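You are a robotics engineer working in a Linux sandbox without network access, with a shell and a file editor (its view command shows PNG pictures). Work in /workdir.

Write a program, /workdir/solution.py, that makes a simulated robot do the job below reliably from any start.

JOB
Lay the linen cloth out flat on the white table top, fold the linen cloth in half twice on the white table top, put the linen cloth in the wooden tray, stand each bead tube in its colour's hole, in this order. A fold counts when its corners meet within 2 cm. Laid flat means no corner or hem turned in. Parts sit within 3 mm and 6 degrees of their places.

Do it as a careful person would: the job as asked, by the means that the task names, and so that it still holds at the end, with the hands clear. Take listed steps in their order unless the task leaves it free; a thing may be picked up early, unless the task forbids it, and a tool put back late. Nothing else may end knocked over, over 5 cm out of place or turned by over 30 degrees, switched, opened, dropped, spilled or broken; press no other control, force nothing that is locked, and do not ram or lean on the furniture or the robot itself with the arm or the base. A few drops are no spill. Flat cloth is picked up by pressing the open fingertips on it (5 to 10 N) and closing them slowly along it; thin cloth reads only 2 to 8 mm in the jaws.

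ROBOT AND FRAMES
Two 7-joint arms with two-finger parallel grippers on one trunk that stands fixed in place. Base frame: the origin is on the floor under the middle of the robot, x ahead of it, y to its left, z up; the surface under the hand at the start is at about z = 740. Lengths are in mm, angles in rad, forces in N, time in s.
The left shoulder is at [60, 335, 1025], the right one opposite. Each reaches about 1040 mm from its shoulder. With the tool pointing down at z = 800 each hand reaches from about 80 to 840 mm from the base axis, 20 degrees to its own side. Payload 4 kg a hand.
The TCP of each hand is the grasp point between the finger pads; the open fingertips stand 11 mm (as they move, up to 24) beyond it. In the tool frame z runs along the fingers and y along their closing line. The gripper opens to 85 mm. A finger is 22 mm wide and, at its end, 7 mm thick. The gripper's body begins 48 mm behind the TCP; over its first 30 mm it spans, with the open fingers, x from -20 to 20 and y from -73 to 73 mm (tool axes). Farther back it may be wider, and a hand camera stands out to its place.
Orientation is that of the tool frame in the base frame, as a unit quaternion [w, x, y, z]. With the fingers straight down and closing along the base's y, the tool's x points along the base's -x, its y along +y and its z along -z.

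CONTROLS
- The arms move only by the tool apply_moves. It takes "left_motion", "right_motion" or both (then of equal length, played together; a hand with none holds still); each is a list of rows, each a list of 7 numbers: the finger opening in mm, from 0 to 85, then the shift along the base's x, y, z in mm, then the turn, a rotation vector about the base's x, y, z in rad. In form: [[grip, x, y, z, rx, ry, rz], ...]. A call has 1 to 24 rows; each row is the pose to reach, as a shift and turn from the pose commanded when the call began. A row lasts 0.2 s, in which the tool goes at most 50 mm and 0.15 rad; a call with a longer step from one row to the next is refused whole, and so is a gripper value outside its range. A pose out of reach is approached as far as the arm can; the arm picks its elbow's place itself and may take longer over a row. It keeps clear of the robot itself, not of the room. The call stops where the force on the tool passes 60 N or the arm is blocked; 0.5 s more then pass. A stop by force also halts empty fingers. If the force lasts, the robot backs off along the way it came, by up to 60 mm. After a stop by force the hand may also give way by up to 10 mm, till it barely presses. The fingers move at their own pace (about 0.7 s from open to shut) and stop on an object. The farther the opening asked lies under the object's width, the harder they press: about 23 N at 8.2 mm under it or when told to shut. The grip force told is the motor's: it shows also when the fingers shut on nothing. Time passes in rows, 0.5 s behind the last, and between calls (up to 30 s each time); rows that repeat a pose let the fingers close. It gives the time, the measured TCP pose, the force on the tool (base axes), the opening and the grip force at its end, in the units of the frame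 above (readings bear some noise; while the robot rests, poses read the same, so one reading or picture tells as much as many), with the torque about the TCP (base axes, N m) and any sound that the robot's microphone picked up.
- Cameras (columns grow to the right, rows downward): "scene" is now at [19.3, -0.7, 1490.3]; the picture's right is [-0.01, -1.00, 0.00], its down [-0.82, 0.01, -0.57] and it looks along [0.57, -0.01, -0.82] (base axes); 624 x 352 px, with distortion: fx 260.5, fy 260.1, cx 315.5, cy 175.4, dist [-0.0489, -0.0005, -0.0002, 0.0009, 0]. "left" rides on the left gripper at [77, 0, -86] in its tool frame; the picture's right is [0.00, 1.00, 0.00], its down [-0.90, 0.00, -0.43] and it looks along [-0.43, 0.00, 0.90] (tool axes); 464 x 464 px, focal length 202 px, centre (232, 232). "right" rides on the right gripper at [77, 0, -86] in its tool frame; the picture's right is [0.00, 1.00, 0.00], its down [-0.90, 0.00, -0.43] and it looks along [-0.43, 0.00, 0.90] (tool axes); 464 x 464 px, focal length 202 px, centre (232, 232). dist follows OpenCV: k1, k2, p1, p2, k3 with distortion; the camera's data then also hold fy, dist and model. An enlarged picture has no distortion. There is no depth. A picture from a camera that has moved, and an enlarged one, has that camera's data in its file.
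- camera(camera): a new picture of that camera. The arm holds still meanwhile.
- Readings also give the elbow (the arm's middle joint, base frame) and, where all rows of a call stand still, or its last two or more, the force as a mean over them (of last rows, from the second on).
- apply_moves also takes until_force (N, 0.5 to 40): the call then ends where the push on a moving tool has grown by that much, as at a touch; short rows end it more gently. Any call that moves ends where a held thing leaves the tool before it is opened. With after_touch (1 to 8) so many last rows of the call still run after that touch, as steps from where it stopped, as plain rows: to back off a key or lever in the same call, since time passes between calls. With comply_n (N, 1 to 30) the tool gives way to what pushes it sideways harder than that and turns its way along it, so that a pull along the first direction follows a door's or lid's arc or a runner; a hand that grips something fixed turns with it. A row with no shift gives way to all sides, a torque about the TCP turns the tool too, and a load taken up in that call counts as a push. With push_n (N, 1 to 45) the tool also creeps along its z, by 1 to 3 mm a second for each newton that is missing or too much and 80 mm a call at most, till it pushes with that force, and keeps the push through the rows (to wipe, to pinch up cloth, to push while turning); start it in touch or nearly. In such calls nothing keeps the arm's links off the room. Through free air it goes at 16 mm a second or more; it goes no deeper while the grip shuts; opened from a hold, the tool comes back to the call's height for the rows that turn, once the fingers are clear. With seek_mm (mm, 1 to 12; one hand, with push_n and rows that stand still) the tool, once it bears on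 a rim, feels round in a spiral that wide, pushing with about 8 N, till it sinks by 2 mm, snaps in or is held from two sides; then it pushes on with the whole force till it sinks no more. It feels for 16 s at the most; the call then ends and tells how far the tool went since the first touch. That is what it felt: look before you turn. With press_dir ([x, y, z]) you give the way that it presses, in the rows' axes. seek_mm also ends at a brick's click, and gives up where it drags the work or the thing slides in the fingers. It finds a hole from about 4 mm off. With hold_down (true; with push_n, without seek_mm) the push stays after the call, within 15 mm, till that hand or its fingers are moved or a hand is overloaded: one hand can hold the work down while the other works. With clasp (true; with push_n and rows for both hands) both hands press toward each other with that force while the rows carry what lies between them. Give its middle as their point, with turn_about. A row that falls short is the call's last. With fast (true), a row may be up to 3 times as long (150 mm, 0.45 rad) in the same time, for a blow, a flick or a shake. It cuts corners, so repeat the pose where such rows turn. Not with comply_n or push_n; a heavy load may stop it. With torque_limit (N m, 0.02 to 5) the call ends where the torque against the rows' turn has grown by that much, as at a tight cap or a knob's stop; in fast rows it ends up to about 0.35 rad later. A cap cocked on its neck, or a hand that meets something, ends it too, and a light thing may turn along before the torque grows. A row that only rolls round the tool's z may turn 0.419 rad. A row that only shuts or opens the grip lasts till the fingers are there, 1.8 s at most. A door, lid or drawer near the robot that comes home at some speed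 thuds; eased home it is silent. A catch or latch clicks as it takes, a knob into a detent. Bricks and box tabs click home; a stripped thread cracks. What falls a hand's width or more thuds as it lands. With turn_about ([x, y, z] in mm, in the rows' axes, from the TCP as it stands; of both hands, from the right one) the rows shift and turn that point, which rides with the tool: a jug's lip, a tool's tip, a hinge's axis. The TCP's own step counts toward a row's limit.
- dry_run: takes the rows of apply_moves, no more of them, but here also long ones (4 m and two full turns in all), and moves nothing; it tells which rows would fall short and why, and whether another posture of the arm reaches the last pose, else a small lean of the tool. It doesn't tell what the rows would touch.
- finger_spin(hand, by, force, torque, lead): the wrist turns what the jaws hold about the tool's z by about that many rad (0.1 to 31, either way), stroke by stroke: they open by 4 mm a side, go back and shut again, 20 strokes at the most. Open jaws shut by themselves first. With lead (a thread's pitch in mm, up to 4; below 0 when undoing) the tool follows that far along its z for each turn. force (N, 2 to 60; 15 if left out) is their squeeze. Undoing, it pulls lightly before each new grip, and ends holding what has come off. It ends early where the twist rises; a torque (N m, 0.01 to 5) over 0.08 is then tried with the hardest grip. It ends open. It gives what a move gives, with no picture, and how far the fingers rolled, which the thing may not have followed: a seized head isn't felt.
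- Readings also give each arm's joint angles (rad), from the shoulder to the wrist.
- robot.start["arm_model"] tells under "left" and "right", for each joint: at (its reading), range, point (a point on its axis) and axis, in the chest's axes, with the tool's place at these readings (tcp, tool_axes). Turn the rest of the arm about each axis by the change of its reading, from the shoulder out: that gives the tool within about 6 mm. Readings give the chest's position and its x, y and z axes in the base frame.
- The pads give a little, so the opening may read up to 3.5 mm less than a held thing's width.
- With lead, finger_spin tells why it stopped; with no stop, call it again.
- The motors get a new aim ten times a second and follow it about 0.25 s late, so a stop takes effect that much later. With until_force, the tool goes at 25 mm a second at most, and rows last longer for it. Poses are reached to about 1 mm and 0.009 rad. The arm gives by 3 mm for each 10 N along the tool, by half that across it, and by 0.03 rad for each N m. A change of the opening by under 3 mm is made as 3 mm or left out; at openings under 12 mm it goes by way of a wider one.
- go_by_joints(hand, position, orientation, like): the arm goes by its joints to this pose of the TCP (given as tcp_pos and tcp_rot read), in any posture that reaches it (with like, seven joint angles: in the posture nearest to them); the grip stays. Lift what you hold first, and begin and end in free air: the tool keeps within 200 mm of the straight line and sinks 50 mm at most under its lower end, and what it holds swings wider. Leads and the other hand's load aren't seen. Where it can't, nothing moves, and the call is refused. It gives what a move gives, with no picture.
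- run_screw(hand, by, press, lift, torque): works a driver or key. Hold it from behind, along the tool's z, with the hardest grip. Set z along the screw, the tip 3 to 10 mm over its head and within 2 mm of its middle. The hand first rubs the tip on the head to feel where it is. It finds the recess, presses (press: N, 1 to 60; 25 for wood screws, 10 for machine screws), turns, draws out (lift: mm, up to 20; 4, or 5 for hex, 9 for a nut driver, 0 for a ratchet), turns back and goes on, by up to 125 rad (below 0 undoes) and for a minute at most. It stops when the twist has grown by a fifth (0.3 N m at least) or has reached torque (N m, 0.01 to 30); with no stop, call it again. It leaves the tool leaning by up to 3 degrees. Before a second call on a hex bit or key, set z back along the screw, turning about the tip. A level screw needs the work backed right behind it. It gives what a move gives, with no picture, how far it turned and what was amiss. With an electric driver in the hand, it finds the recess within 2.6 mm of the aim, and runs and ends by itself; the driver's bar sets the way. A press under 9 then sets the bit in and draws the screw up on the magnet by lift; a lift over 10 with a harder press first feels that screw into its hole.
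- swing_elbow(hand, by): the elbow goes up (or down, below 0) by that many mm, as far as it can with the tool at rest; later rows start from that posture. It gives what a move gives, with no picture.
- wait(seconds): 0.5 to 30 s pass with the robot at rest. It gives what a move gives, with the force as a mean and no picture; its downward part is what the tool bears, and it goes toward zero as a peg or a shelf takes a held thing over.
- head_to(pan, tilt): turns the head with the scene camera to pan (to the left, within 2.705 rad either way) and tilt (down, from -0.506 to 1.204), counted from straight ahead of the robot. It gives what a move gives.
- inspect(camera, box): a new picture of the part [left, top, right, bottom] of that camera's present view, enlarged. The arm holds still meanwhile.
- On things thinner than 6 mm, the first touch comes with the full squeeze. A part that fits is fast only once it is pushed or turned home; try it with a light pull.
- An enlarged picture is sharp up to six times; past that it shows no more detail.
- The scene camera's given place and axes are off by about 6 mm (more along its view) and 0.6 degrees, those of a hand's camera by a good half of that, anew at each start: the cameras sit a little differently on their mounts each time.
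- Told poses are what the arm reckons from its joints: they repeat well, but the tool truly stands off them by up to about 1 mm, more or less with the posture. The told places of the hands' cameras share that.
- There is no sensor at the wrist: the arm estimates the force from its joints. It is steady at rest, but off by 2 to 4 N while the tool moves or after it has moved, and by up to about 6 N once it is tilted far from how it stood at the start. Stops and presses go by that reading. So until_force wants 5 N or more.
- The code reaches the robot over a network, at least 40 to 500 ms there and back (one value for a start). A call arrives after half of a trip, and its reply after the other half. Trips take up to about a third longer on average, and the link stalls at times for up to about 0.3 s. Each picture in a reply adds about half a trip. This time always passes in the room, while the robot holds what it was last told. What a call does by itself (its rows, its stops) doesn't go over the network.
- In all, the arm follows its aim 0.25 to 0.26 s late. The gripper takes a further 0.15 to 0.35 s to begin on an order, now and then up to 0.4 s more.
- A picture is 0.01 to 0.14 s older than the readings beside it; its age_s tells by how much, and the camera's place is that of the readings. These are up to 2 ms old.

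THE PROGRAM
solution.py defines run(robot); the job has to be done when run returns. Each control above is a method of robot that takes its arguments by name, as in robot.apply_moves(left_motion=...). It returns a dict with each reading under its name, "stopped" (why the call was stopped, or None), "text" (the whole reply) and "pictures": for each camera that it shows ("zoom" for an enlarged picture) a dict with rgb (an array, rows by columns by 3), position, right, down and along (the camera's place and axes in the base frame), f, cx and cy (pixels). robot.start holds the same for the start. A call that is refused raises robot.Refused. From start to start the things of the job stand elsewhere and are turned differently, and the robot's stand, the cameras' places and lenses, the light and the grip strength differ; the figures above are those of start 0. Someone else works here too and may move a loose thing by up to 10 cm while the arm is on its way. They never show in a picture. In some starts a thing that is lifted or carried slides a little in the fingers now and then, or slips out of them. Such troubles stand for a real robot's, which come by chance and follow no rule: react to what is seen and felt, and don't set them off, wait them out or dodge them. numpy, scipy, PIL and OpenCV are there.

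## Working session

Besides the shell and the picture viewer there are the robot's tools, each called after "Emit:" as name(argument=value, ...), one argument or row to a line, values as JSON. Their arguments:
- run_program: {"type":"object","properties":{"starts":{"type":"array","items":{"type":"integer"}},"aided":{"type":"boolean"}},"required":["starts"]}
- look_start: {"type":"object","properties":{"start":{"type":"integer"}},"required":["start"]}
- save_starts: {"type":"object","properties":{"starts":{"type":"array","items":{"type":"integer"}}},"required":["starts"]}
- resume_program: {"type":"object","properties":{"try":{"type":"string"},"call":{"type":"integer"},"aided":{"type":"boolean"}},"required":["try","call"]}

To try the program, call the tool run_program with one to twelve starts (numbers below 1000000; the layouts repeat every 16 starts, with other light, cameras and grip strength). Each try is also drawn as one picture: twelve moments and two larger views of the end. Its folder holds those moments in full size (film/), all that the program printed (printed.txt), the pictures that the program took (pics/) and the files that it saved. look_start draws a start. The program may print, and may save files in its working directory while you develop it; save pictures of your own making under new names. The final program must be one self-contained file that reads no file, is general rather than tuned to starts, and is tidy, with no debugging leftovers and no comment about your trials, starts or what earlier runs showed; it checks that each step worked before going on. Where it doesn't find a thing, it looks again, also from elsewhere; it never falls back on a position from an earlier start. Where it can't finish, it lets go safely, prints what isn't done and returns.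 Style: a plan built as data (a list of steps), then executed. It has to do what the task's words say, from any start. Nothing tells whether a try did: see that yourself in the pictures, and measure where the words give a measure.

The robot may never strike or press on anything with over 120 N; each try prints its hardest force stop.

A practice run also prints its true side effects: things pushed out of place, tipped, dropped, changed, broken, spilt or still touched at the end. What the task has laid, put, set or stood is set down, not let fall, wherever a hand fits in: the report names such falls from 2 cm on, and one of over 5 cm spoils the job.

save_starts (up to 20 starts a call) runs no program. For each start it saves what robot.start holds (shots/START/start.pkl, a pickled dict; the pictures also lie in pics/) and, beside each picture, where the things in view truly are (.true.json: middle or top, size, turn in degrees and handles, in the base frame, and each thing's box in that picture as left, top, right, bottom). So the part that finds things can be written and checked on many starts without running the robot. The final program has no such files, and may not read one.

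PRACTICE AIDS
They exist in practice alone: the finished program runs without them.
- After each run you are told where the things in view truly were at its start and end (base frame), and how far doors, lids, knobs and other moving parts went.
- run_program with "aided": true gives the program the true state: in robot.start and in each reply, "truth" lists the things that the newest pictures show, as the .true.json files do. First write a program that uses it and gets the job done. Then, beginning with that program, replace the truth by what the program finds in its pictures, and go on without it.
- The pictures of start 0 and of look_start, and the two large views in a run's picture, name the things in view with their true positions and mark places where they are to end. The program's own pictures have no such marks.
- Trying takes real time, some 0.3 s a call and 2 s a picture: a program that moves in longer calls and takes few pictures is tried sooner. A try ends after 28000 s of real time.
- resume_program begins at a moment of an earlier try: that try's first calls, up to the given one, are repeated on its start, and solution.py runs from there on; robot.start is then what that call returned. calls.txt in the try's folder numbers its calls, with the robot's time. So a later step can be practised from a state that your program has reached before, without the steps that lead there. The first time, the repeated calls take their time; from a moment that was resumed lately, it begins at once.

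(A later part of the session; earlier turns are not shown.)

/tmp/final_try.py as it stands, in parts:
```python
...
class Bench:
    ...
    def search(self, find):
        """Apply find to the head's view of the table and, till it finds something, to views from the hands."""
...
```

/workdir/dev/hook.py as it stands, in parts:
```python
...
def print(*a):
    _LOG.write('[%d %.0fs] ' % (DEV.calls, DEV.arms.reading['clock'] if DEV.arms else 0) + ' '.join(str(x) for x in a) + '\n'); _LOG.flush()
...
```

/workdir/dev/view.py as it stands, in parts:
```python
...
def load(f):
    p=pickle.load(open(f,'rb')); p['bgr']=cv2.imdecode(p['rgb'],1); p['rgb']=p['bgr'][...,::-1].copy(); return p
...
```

View /tmp/a.png

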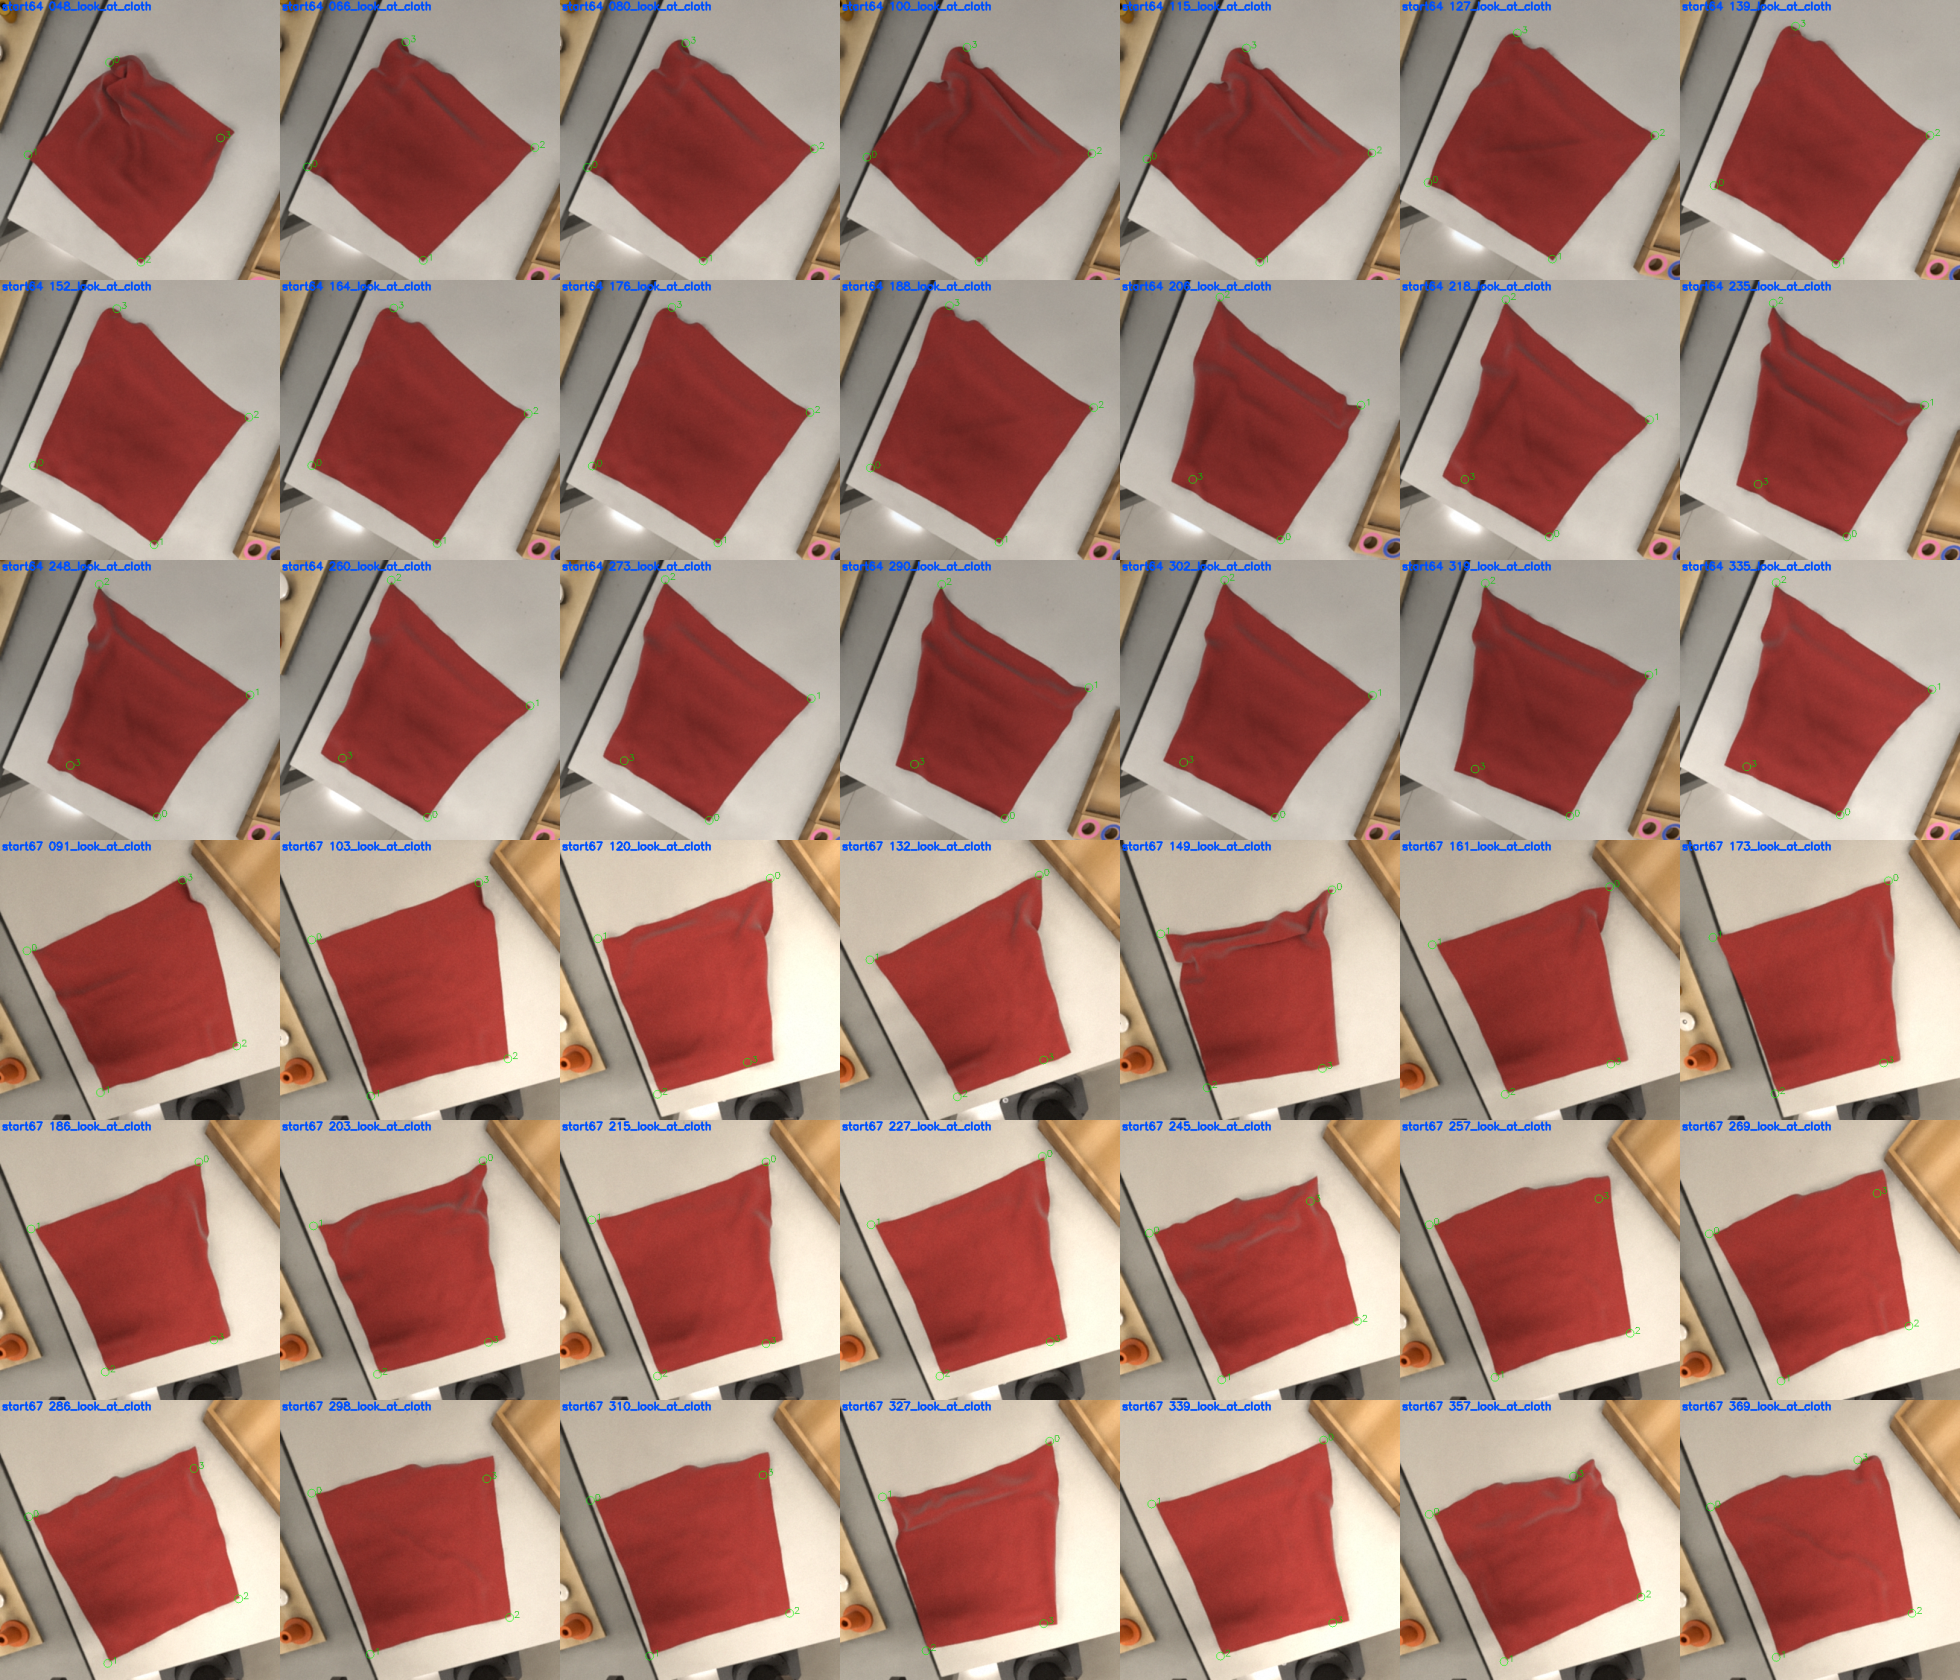

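```bash
cd /workdir; python3 dev/view.py 8 240x240 $(ls runs/073_start68/d*look_at_cloth.pkl | sed -n '13,28p') $(ls runs/073_start69/d*look_at_cloth.pkl | sed -n '6,21p') $(ls runs/073_start75/d*look_at_cloth.pkl | sed -n '14,21p'); grep -n -A22 'def scoop_end' /tmp/src_v9/j_folds.py; grep -n '^SCOOP' /tmp/src_v9/j_folds.py; cat src/e_outline.py
```

```text
191:def scoop_end(bench, places, flip=None):
192-    """Take the overhanging end in both hands; gives the place across the table of their middle, and their span."""
193-    arms, table = bench.arms, bench.table
194-    tips = places[:2, 0] + SCOOP_IN
195-    poses = end_hands(table.point(tips.mean(), -SCOOP_OUT), table.back, TABLE_Z - 3, np.ptp(tips), flip)
196-    beside = [pose.shifted(-32 * SIDE[pose.hand] * table.right, TABLE_Z - 42) for pose in poses]
197-    arms.travel(*(yawning(hover(pose, 100), SCOOP_OPENING) for pose in beside), opening=SCOOP_OPENING)
198-    bench.cloth = None
199-    for pose, start in zip(poses[::-1], beside[::-1]):
200-        arms.move(*(yawning(station, SCOOP_OPENING) for station in (start, pose.at(z=start.tip[2]), pose)), step=16)
201-        work_jaws(arms, [pose], [56, 42, 28, 14, 0, 0, 0])
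202-    snap(bench, table.point(edge_place(bench), 0), 130)  #D
203-    if not all(holds_cloth(arms, hand) for hand in HANDS):
204-        let_end_go(arms, poses)
205-        raise Trouble("the fingers did not get the cloth's end")
206-    return tips.mean(), np.ptp(tips)
207-
208-
209-# ---------------------------------------------------------------- the second fold
210-# One half of the doubled cloth stays where it lies, while the hands turn the other over onto it.
211-
212-FLAP_ARC = ((0., 0, 0., 0), (.02, 24, .05, 0), (.1, 64, .22, 7), (.26, 100, .42, 12), (.47, 117, .6, 12), (.7, 104, .82, 6),
213-            (.86, 70, .97, 0), (.96, 38, 1., 0), (1., 15, 1., 0))       # share of the way, height, flip, and slack between the hands
110:SCOOP_OUT = 18.                     # the fingertips: outside the table's edge,
111:SCOOP_IN = np.array([26., -22.])    # and in from the cloth's left and right sides
112:SCOOP_LEAN, SCOOP_TILT, SCOOP_OPENING = .7, .18, 70.
113:SCOOP_DRAW = np.array([9., 4.])     # how far the closing jaws draw these sides toward the robot
# ---------------------------------------------------------------- finding the cloth

OPEN_SHARE = .74        # of its full area, from which on the cloth counts as mostly open


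@dataclass
class Corner:
    """A convex corner of the cloth's outline."""
    index: int          # of its point on the outline
    point: np.ndarray
    inward: np.ndarray
    angle: float        # between its edges, in degrees
    blunt: float        # how far beyond it its edges would meet
    chance: float       # that it is one of the cloth's own four corners and not a fold


class Cloth:
    """The cloth as it lies: its outline, anticlockwise with a point every mm, and the outline's corners."""

    def __init__(self, outline, view):
        self.outline, self.view = outline, view
        self.area = polygon_area(outline)
        self.share = self.area / CLOTH_SIDE ** 2
        self.middle = (outline.mean(0) + np.array(cv2.minAreaRect(outline.astype(np.float32))[0])) / 2
        before, after = outline - np.roll(outline, 10, 0), np.roll(outline, -10, 0) - outline
        bend = np.arctan2(cross(before, after), (before * after).sum(1))
        sharpest = (bend > .45) & (bend >= maximum_filter1d(bend, 25, mode="wrap"))
        self.corners = [self.corner_at(index) for index in np.flatnonzero(sharpest)]

    def depth_of(self, p):
        """How far a point lies inside the outline; below zero outside."""
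        return cv2.pointPolygonTest(self.outline.astype(np.float32), (float(p[0]), float(p[1])), True)

    def stretch(self, start, end):
        """The points of the outline from one index on to another."""
        return self.outline[(start + np.arange((end - start) % len(self.outline) + 1)) % len(self.outline)]

    def sheen(self, edge):
        """How much paler the cloth is along this piece of its outline than farther in, as where it is rolled over."""
        inside = edge[:, None] + np.array([[1.5], [3], [8]]) * left_of(unit(edge[-1] - edge[0]))
        red, green, _ = np.median(self.view.sample(at_height(inside, TABLE_Z + 1)), 0).T
        paleness = green / np.maximum(red, .01)
        return float(np.clip(paleness[:2].max() - paleness[2], -.1, .2))

    def corner_at(self, index):
        point, lines, legs = self.outline[index], [], []
        edges = [self.outline[(index + way * np.arange(300)) % len(self.outline)] for way in (-1, 1)]
        for edge in edges:
            leg = next((k for k in range(12, 296, 3) if np.abs(sag(edge[4:4 + k])).max() > 1.5 + .02 * k), 296)
            lines.append(fit_line(edge[4:4 + min(leg - 2, 36)]))
            legs.append(leg + 2)
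        angle, blunt = angle_between(lines[0][1], lines[1][1]), min(norm(meeting(*lines) - point), 40)
        inward = unit(lines[0][1] + lines[1][1] + .05 * left_of(lines[1][1]))
        if angle < 55:
            inward = unit(edges[0][55] + edges[1][55] - 2 * point)
        square = np.exp(-((angle - 88) / 17) ** 2 - (max(blunt - 3, 0) / 4) ** 2) * min(min(legs) / 45, 1)
        at_tip, near_tip = (angle_between(edges[0][k] - point, edges[1][k] - point) for k in (3, 6))
        rolled = max(self.sheen(edges[0][25:2:-1]), self.sheen(edges[1][3:26]))
        odds = 1.65 + 1.9 * square + norm(point - self.middle) / 45 - abs(near_tip - 90) / 26 - at_tip / 36 - 9 * rolled
        return Corner(index, point, inward, angle, blunt, float(expit(odds)))

    def hem_chance(self, first, second):
        """The chance that the outline from one corner on to another is one hem."""
        edge, length = self.stretch(first.index, second.index), norm(second.point - first.point)
        if cross(edge, np.roll(edge, -1, 0)).sum() > self.area:
            return 0.
        straight = np.exp(-((length - CLOTH_SIDE + 6) / 10) ** 2 - (np.abs(sag(edge)).max() / 15) ** 2)
        right_run = np.exp(-((len(edge) - CLOTH_SIDE) / 20) ** 2)
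        too_long = np.clip((length - CLOTH_SIDE - 4) / 15, 0, 3)
        return float(expit(.3 + 1.2 * np.log(first.chance * second.chance) + 2.2 * straight + 1.15 * right_run - 2.9 * too_long))

    def four_corners(self):
        """The four points of the outline that span the largest quadrilateral, anticlockwise, as indices."""
        count = len(self.outline)
        box = cv2.boxPoints(cv2.minAreaRect(self.outline.astype(np.float32)))
        picks = sorted(int(np.linalg.norm(self.outline - p, axis=1).argmin()) for p in box)
        for k in list(range(4)) * 2:
            a, b = picks[k - 1], picks[(k + 1) % 4]
            picks[k] = (a + int(np.argmin(sag(self.stretch(a, b))))) % count
        return picks

    def sides(self):
        """The outline in four pieces, each from one of its four corners to the next."""
        picks = self.four_corners()
        return [self.stretch(picks[k], picks[(k + 1) % 4]) for k in range(4)]

    def is_open(self):
        """Whether all four of its own corners seem to lie out, however wavy it is between them."""
        over = [len(side) - CLOTH_SIDE for side in self.sides()]
        sure = min(corner.chance * (corner.angle < 120) for corner in map(self.corner_at, self.four_corners()))
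        return self.share > OPEN_SHARE and max(over) < 40 and (min(over) > -28 and sure > .1 or min(over) > -54 and sure > .5)

    def frame(self, way):
        """The corners that bound it, facing this way: near left, near right, far right, far left."""
        sides = self.sides()
        if min(map(len, sides)) < 30:
            raise Spoiled("the cloth does not show four sides")
        lines = [fit_line(side[len(side) // 12:-len(side) // 12]) for side in sides]
        near, corners = int(np.argmax([left_of(direction) @ way for _, direction in lines])), []
        for k in range(near, near + 4):
            before, after = lines[(k - 1) % 4], lines[k % 4]
            rough, normals = meeting(before, after), np.array([-left_of(before[1]), -left_of(after[1])])
            offsets = self.outline - rough
            distances = np.linalg.norm(offsets, axis=1)
            corners.append(rough + (offsets[distances < distances.min() + 20] @ normals.T).max(0) @ normals)
        return np.array(corners)

    def flaw(self, leeway=1.):
        """What keeps it from lying flat, or None."""
        picks = self.four_corners()
        points = self.outline[picks]
        sides = np.linalg.norm(points - np.roll(points, 1, 0), axis=1)
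        diagonals = np.linalg.norm(points[:2] - points[2:], axis=1)
        if self.share < 1 - .065 * leeway or sides.min() < CLOTH_SIDE - 17 * leeway or np.ptp(diagonals) > 14 * leeway:
            return "it is not spread out"
        if max(np.abs(sag(side)).max() for side in self.sides()) > 13 * leeway:
            return "a hem is turned in"
        if any(corner.blunt > 5 or corner.chance < .35 or not 70 < corner.angle < 108 for corner in map(self.corner_at, picks)):
            return "a corner is turned in"
        return None


def sag(points):
    """How far each point lies to the left of the chord from the first to the last."""
    return cross(unit(points[-1] - points[0]), points - points[0])


def find_cloth(view, middle, half, table=None, z=TABLE_Z + 1):
    """The largest patch of the cloth's colour round the middle, as it shows against the table top."""
    step = 1. if half > 150 else .5
    image, places = view.from_above(middle, half, z, step)
    mask = closed(cloth_mask(image), 3)
    if table is not None:
        mask &= table.holds(places, -NEIGHBOUR_GAP)
    contours = cv2.findContours(mask, cv2.RETR_EXTERNAL, cv2.CHAIN_APPROX_NONE)[0]
    if not contours or max(map(cv2.contourArea, contours)) * step ** 2 < 1500:
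        return None
    columns, rows = max(contours, key=cv2.contourArea)[:, 0].T
    points = gaussian_filter1d(places[rows, columns], 1 / step, axis=0, mode="wrap")
    if cross(points, np.roll(points, -1, 0)).sum() < 0:
        points = points[::-1]
    points = np.vstack([points, points[:1]])
    run = np.concatenate([[0], np.cumsum(np.linalg.norm(np.diff(points, axis=0), axis=1))])
    return Cloth(np.stack([np.interp(np.arange(0, run[-1]), run, column) for column in points.T], 1), view)
```

View /tmp/a.png

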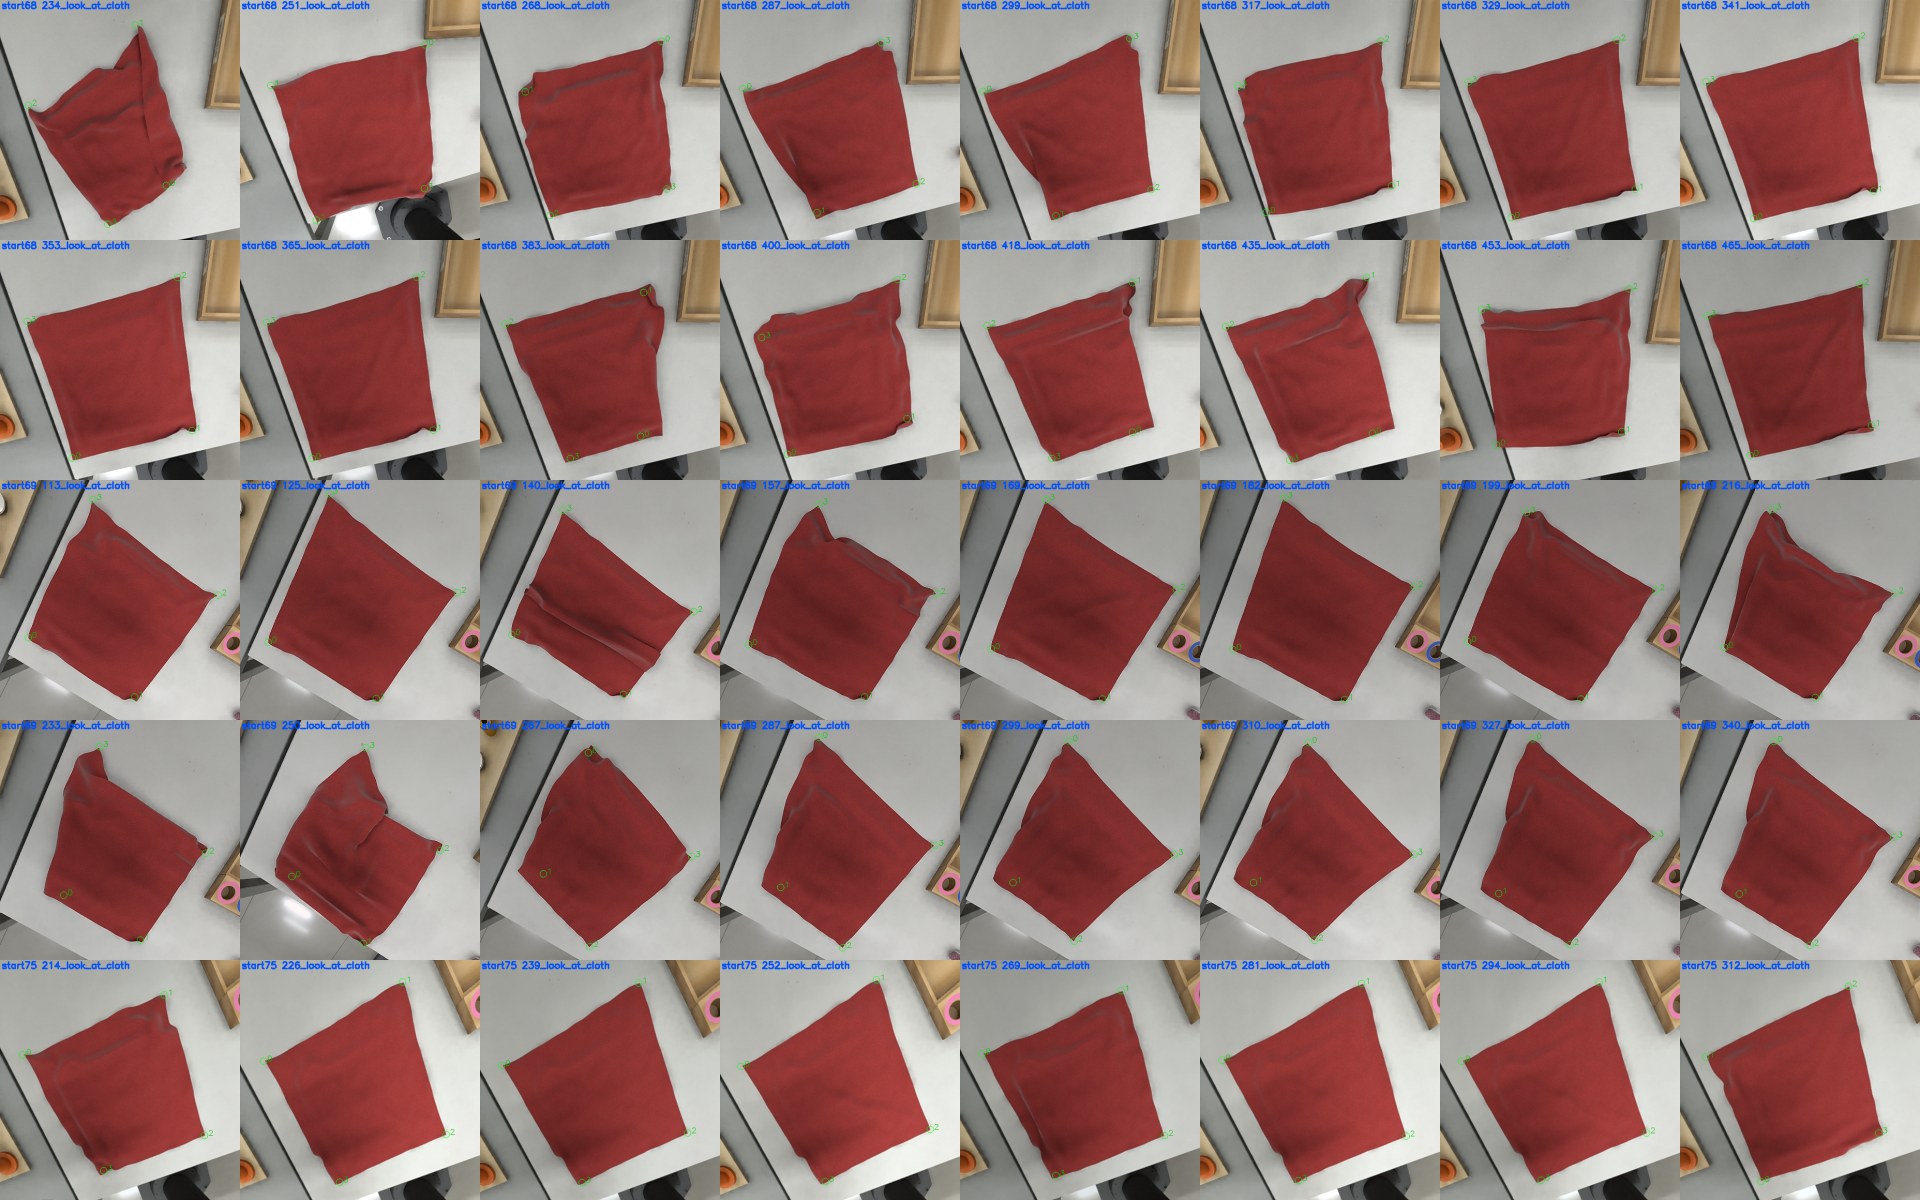

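```bash
cd /workdir; cat > /tmp/t41.py <<'E'
import re,glob,collections,numpy as np,ast
rows=[]
for f in sorted(glob.glob('runs/0[4-7]*_start*/log.txt')):
    run=int(f[5:8]); ev=[]
    for l in open(f):
        m=re.search(r'STATE area ([\d.]+) open ([\d.]+) (.*?) ?(\[\[.*\]\])',l)
        if m: ev.append(('S',float(m[1]),float(m[2]),m[3].strip(),np.array(ast.literal_eval(m[4])))); continue
        m=re.search(r'ACT (away|toward) l c(\d)@(\d+).* r c(\d)@(\d+)',l)
        if m: ev.append(('A',m[1],int(m[2]),int(m[3]),int(m[4]),int(m[5]))); continue
        if 'ACT' in l: ev.append(('K',))
        elif 'TROUBLE' in l: ev.append(('T',))
        elif 'STEP fold the cloth in half\n' in l: ev.append(('F',))
    hist=[]
    for i,e in enumerate(ev):
        if e[0]!='A': 
            continue
        j=next((k for k in range(i+1,len(ev)) if ev[k][0] in 'AKF'),len(ev))
        seg=ev[i+1:j]
        if any(x[0]=='T' for x in seg) or not seg: continue
        st=[x for x in seg if x[0]=='S']
        before=next((x for x in ev[i::-1] if x[0]=='S'),None)
        if not st or before is None: continue
        hem=frozenset((e[2],e[4])); true=max(e[3],e[5])<=8 and (e[2]-e[4])%2==1
        near=max(e[3],e[5])<=30 and (e[2]-e[4])%2==1
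        flat=any(x[3]=='FLAT' for x in st) or j<len(ev) and ev[j][0]=='F'
        rel='none' if not hist else 'same' if hist[-1]==hem else 'opp' if not hist[-1]&hem else 'adj'
        sides=sum(1 for h in set(hist) if len(h&hem)==1)
        rows.append((run,f[14:-8],e[1],true,near,rel,sides,len(hist),before[2],st[0][2],max(x[2] for x in st),flat))
        if near: hist.append(hem)
def tab(key,sel):
    d=collections.defaultdict(list)
    for r in rows:
        if sel(r): d[key(r)].append(r)
    for k in sorted(d):
        v=d[k]; print('  ',k,'n',len(v),'flat %.2f'%np.mean([r[11] for r in v]),'first %.2f best %.2f'%(np.mean([r[9] for r in v]),np.mean([r[10] for r in v])),'>=.94: %.2f'%np.mean([r[10]>=.94 for r in v]))
print(collections.Counter(r[0] for r in rows))
R=lambda r:r[0]>=55
print('true hem, way/rel'); tab(lambda r:(r[2],r[5]),lambda r:r[3] and R(r))
print('true hem, away: before'); tab(lambda r:(r[2],min(int(r[8]*10),9)),lambda r:r[3] and R(r))
print('creased sides'); tab(lambda r:(r[2],r[6]),lambda r:r[3] and R(r))
print('n prior'); tab(lambda r:(min(r[7],5)),lambda r:r[3] and R(r))
print('near only'); tab(lambda r:(r[2],r[5]),lambda r:r[4] and not r[3] and R(r))
E
python3 /tmp/t41.py
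```

```text
Counter({68: 112, 73: 112, 62: 91, 42: 76, 44: 71, 43: 37, 40: 23})
true hem, way/rel
   ('away', 'adj') n 39 flat 0.38 first 0.85 best 0.88 >=.94: 0.46
   ('away', 'none') n 16 flat 0.19 first 0.65 best 0.66 >=.94: 0.19
   ('away', 'opp') n 7 flat 0.29 first 0.79 best 0.81 >=.94: 0.29
   ('away', 'same') n 34 flat 0.15 first 0.76 best 0.78 >=.94: 0.21
   ('toward', 'adj') n 19 flat 0.21 first 0.79 best 0.80 >=.94: 0.21
   ('toward', 'none') n 6 flat 0.17 first 0.77 best 0.78 >=.94: 0.17
   ('toward', 'opp') n 9 flat 0.22 first 0.89 best 0.91 >=.94: 0.44
   ('toward', 'same') n 20 flat 0.05 first 0.76 best 0.76 >=.94: 0.05
true hem, away: before
   ('away', 2) n 5 flat 0.00 first 0.29 best 0.29 >=.94: 0.00
   ('away', 3) n 10 flat 0.10 first 0.60 best 0.61 >=.94: 0.10
   ('away', 4) n 7 flat 0.00 first 0.61 best 0.61 >=.94: 0.00
   ('away', 5) n 7 flat 0.00 first 0.61 best 0.61 >=.94: 0.00
   ('away', 6) n 11 flat 0.45 first 0.87 best 0.89 >=.94: 0.55
   ('away', 7) n 12 flat 0.67 first 0.88 best 0.93 >=.94: 0.75
   ('away', 8) n 26 flat 0.23 first 0.88 best 0.90 >=.94: 0.27
   ('away', 9) n 18 flat 0.28 first 0.88 best 0.90 >=.94: 0.39
   ('toward', 2) n 1 flat 0.00 first 0.35 best 0.35 >=.94: 0.00
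   ('toward', 3) n 4 flat 0.50 first 0.66 best 0.69 >=.94: 0.50
   ('toward', 4) n 9 flat 0.22 first 0.69 best 0.70 >=.94: 0.22
   ('toward', 5) n 7 flat 0.14 first 0.78 best 0.78 >=.94: 0.14
   ('toward', 6) n 4 flat 0.00 first 0.87 best 0.87 >=.94: 0.00
   ('toward', 7) n 4 flat 0.00 first 0.86 best 0.86 >=.94: 0.00
   ('toward', 8) n 21 flat 0.14 first 0.84 best 0.86 >=.94: 0.19
   ('toward', 9) n 4 flat 0.00 first 0.88 best 0.88 >=.94: 0.25
creased sides
   ('away', 0) n 27 flat 0.22 first 0.69 best 0.70 >=.94: 0.22
   ('away', 1) n 48 flat 0.29 first 0.85 best 0.88 >=.94: 0.38
   ('away', 2) n 21 flat 0.24 first 0.75 best 0.76 >=.94: 0.29
   ('toward', 0) n 21 flat 0.14 first 0.77 best 0.77 >=.94: 0.14
   ('toward', 1) n 23 flat 0.13 first 0.82 best 0.84 >=.94: 0.22
   ('toward', 2) n 10 flat 0.20 first 0.77 best 0.78 >=.94: 0.20
n prior
   0 n 22 flat 0.18 first 0.68 best 0.69 >=.94: 0.18
   1 n 28 flat 0.32 first 0.80 best 0.81 >=.94: 0.32
   2 n 21 flat 0.29 first 0.78 best 0.80 >=.94: 0.33
   3 n 18 flat 0.33 first 0.87 best 0.90 >=.94: 0.44
   4 n 15 flat 0.07 first 0.85 best 0.86 >=.94: 0.27
   5 n 46 flat 0.15 first 0.78 best 0.79 >=.94: 0.17
near only
   ('away', 'adj') n 19 flat 0.05 first 0.81 best 0.82 >=.94: 0.05
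   ('away', 'none') n 12 flat 0.00 first 0.66 best 0.66 >=.94: 0.08
   ('away', 'opp') n 4 flat 0.00 first 0.71 best 0.71 >=.94: 0.00
   ('away', 'same') n 7 flat 0.00 first 0.64 best 0.65 >=.94: 0.00
   ('toward', 'adj') n 3 flat 0.00 first 0.54 best 0.54 >=.94: 0.00
   ('toward', 'none') n 2 flat 0.00 first 0.80 best 0.80 >=.94: 0.00
   ('toward', 'opp') n 2 flat 0.00 first 0.83 best 0.83 >=.94: 0.00
   ('toward', 'same') n 4 flat 0.00 first 0.74 best 0.74 >=.94: 0.00
```

```bash
cd /workdir; sed -n '66,76p;101,109p' runs/073_start64/calls.txt | tr '\n' ';'; echo; grep -n -B4 -A1 'arm was blocked' runs/073_start64/log.txt runs/073_start69/log.txt | grep -v 'TROUBLE\|Could' | cut -c18-220 | head -60; cat > /tmp/t42.py <<'E'
import sys,glob,pickle,numpy as np
np.set_printoptions(precision=2,suppress=True,linewidth=200)
for f in sys.argv[1:]:
    r=pickle.load(open(f,'rb'))['read']
    print(f[5:],*[(h[0],np.round(r[h+'_tcp_pos']).tolist(),np.round(r[h+'_elbow']).tolist(),np.round(r[h+'_joint angles'],1).tolist()) for h in('left','right')])
E
python3 /tmp/t42.py runs/073_start64/d07[0-2]_* runs/073_start64/d10[5-7]_*
```

```text
66 170.1 s inspect;67 171.4 s dry_run;68 171.9 s dry_run;69 172.3 s dry_run;70 177.9 s apply_moves;71 178.3 s inspect;72 178.9 s inspect;73 182.9 s apply_moves;74 184.2 s apply_moves;75 188.2 s go_by_joints;76 193.0 s apply_moves;101 251.5 s dry_run;102 251.9 s dry_run;103 252.2 s dry_run;104 258.4 s apply_moves;105 262.2 s apply_moves;106 262.6 s inspect;107 263.1 s inspect;108 265.8 s apply_moves;109 267.2 s apply_moves;
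log.txt-26-[68 170s] dry left hand would fall short: row 5 (row 5: the arm would meet the other arm; short by 45.0 mm and 0.0 rad; another posture of the arm reaches the last pose)
log.txt-27-right hand would fall short: row 6 (row 6: the arm would meet the other ar
log.txt-28-[69 170s]   choice 1.10 best [0.8, 0.91, 0.96]
log.txt-29-[69 170s]   ACT away l c2@1 a83 l0.98 lean0.3 r c1@1 a92 l0.90 lean0.2 L272
log.txt:30:[73 183s] STOPPED stopped in row 3 (left hand): the arm was blocked (arm near the other arm); the commanded pose is now the measured one
log.txt-32-[74 184s] SHORT ['right hand out of reach, approached as far as the arm can: row 2 (row 2: the arm would meet the other arm; short by 8.0 mm and 0.0 rad)']

log.txt-47-[102 250s] dry left hand would fall short: row 5 (row 5: the arm would meet the other arm; short by 79.0 mm and 0.0 rad; another posture of the arm reaches the last pose)
log.txt-48-right hand would fall short: row 6, 7 (row 6: the arm would meet the other
log.txt-49-[103 250s]   choice 1.10 best [0.31, 0.91, 0.96]
log.txt-50-[103 250s]   ACT away l c2@1 a80 l0.97 lean0.3 r c1@2 a91 l0.90 lean0.4 L270
log.txt:51:[108 266s] STOPPED stopped in row 2 (left hand): the arm was blocked (arm near the other arm); the commanded pose is now the measured one
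log.txt-52-[108 266s] SHORT ['left hand out of reach, approached as far as the arm can: row 2 (row 2: the arm would meet the other arm; short by 20.0 mm and 0.0 rad)', 'right hand out of reach, approache
log.txt-54-[109 267s] SHORT ['right hand out of reach, approached as far as the arm can: row 3 (row 3: the arm would meet the other arm; short by 5.0 mm and 0.0 rad)']

log.txt-63-[140 350s] dry left hand would fall short: row 5 (row 5: the arm would meet the other arm; short by 13.0 mm and 0.0 rad; another posture of the arm reaches the last pose)
log.txt-64-right hand would fall short: row 5 (row 5: the arm would meet the other ar
log.txt-65-[141 350s]   choice 0.83 best [0.53, 0.86, 0.96]
log.txt-66-[141 350s]   ACT away l c2@0 a82 l0.95 lean0.2 r c1@3 a85 l0.92 lean0.2 L267
log.txt:67:[145 365s] STOPPED stopped in row 2 (left hand): the arm was blocked (arm near the other arm); the commanded pose is now the measured one
log.txt-69-[146 367s] SHORT ['right hand out of reach, approached as far as the arm can: row 2 (row 2: the arm would meet the other arm; short by 17.0 mm and 0.017 rad)']
log.txt-70-[148 376s] POSTURE left [-1.059, 0.956, -1.731, 1.494, 0.963, 1.742, -0.539]
log.txt-71-[152 387s] STATE area 0.92 open 0.92 it is not spread out [[40, 61, 5], [301, 50, 6], [305, 320, 5], [49, 325, 1]]
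log.txt-72-[153 387s]   stroke [('right', array([287.7, 300.8]), 12), ('left', array([57.8, 81.5]), 15)]
log.txt-73-[157 399s]   stroke [('right', array([284.5,  70.9]), 10), ('left', array([ 58.4, 301.8]), 12)]
log.txt:74:[158 408s] STOPPED stopped in row 18 (left hand): the arm was blocked (arm near the other arm); the commanded pose is now the measured one
log.txt-76-[159 412s] POSTURE left [-1.058, 0.962, -1.738, 1.485, 0.969, 1.754, -0.545]

log.txt-139-[357 968s]   stroke [('left', array([ 49.1, 303.3]), 1), ('right', array([301.4,  92.2]), 18)]
log.txt-140-[364 988s] STATE area 0.84 open 0.85 it is not spread out [[298, 75, 6], [296, 336, 6], [25, 312, 4], [86, 54, 3]]
log.txt-141-[365 988s]   choice 0.97 best [0.84, 0.84, 0.97]
log.txt-142-[365 988s]   ACT away l c1@2 a74 l0.91 lean0.3 r c0@0 a87 l0.86 lean0.1 L261
log.txt:143:[369 1000s] STOPPED stopped in row 3 (left hand): the arm was blocked (arm near the other arm); the commanded pose is now the measured one
log.txt-145-[370 1001s] SHORT ['right hand out of reach, approached as far as the arm can: row 3 (row 3: the arm would meet the other arm; short by 37.0 mm and 0.035 rad)']

log.txt-22-[66 156s] dry left hand would fall short: row 3 (row 3: the arm would meet the other arm; short by 40.0 mm and 0.559 rad; another posture of the arm reaches the last pose)
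log.txt-23-right hand would fall short: row 3 (row 3: the arm would meet the other 
log.txt-24-[67 156s]   choice 0.39 best [0.26, 0.38, 0.45]
log.txt-25-[67 156s]   ACT away l c3@4 a84 l0.91 lean0.3 r c2@66 a102 l0.69 lean0.3 L227
log.txt:26:[71 169s] STOPPED stopped in row 3 (left hand): the arm was blocked (arm near the other arm); the commanded pose is now the measured one
log.txt-28-[72 175s] POSTURE left [-1.051, 0.948, -1.719, 1.471, 0.949, 1.745, -0.531]

log.txt-95-[292 744s]   stroke [('left', array([ 64.6, 326.6]), 3), ('right', array([265.4,  71.5]), 24)]
log.txt-96-[299 762s] STATE area 0.81 open 0.82 it is not spread out [[42, 335, 1], [69, 84, 1], [241, 47, 5], [304, 301, 6]]
log.txt-97-[300 762s]   choice 0.97 best [0.41, 0.82, 0.86]
log.txt-98-[300 762s]   ACT away l c3@0 a76 l0.97 lean0.2 r c2@0 a90 l0.93 lean0.4 L261
log.txt:99:[304 774s] STOPPED stopped in row 2 (left hand): the arm was blocked (arm near the other arm); the commanded pose is now the measured one
log.txt-100-[304 774s] SHORT ['left hand out of reach, approached as far as the arm can: row 1 (row 1: the arm would meet the other arm; short by 10.0 mm and 0.0 rad)', 'right hand out of reach, approach
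log.txt-102-[305 778s] POSTURE left [-1.072, 0.801, -1.52, 1.484, 0.801, 1.595, -0.4]

log.txt-108-[327 836s] STATE area 0.86 open 0.85 it is not spread out [[41, 315, 2], [105, 62, 1], [292, 45, 4], [301, 310, 14]]
log.txt-109-[328 836s] dry left hand would fall short: row 5 (row 5: the arm would meet the other arm; short by 21.0 mm and 0.0 rad; another posture of the arm reaches the last pose)
log.txt-110-[329 836s]   choice 1.11 best [0.54, 0.82, 0.95]
log.txt-111-[329 836s]   ACT away l c3@4 a76 l0.97 lean0.3 r c2@0 a91 l0.97 lean0.2 L267
log.txt:112:[333 848s] STOPPED stopped in row 3 (left hand): the arm was blocked (arm near the other arm); the commanded pose is now the measured one
log.txt-114-[334 849s] SHORT ['right hand out of reach, approached as far as the arm can: row 2 (row 2: the arm would meet the other arm; short by 4.0 mm and 0.0 rad)']

log.txt-155-[450 1152s] dry left hand would fall short: row 5 (row 5: the arm would meet the other arm; short by 31.0 mm and 0.0 rad; another posture of the arm reaches the last pose)
log.txt-156-right hand would fall short: row 6 (row 6: the arm would meet the other ar
log.txt-157-[451 1152s]   choice 0.80 best [0.21, 0.42, 0.73]
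073_start64/d071_corner_near.pkl ('l', [732.0, 68.0, 856.0], [443.0, 292.0, 1194.0], [0.1, 1.2, -0.5, 0.6, 0.2, 1.3, 1.1]) ('r', [575.0, 184.0, 859.0], [330.0, -90.0, 1240.0], [0.7, 1.0, -0.2, 0.8, 0.2, 1.1, -0.3])
073_start64/d072_corner_near.pkl ('l', [732.0, 68.0, 856.0], [443.0, 292.0, 1194.0], [0.1, 1.2, -0.5, 0.6, 0.2, 1.3, 1.1]) ('r', [575.0, 184.0, 859.0], [330.0, -90.0, 1240.0], [0.7, 1.0, -0.2, 0.8, 0.2, 1.1, -0.3])
073_start64/d106_corner_near.pkl ('l', [730.0, 67.0, 855.0], [458.0, 331.0, 1162.0], [0.0, 1.3, -1.0, 0.7, 0.7, 1.3, 1.0]) ('r', [584.0, 207.0, 860.0], [331.0, -64.0, 1206.0], [0.8, 1.1, -0.4, 0.7, 0.8, 1.2, 1.9])
073_start64/d107_corner_near.pkl ('l', [730.0, 67.0, 855.0], [458.0, 331.0, 1162.0], [0.0, 1.3, -1.0, 0.7, 0.7, 1.3, 1.0]) ('r', [584.0, 207.0, 860.0], [331.0, -64.0, 1206.0], [0.8, 1.1, -0.4, 0.7, 0.8, 1.2, 1.9])
```

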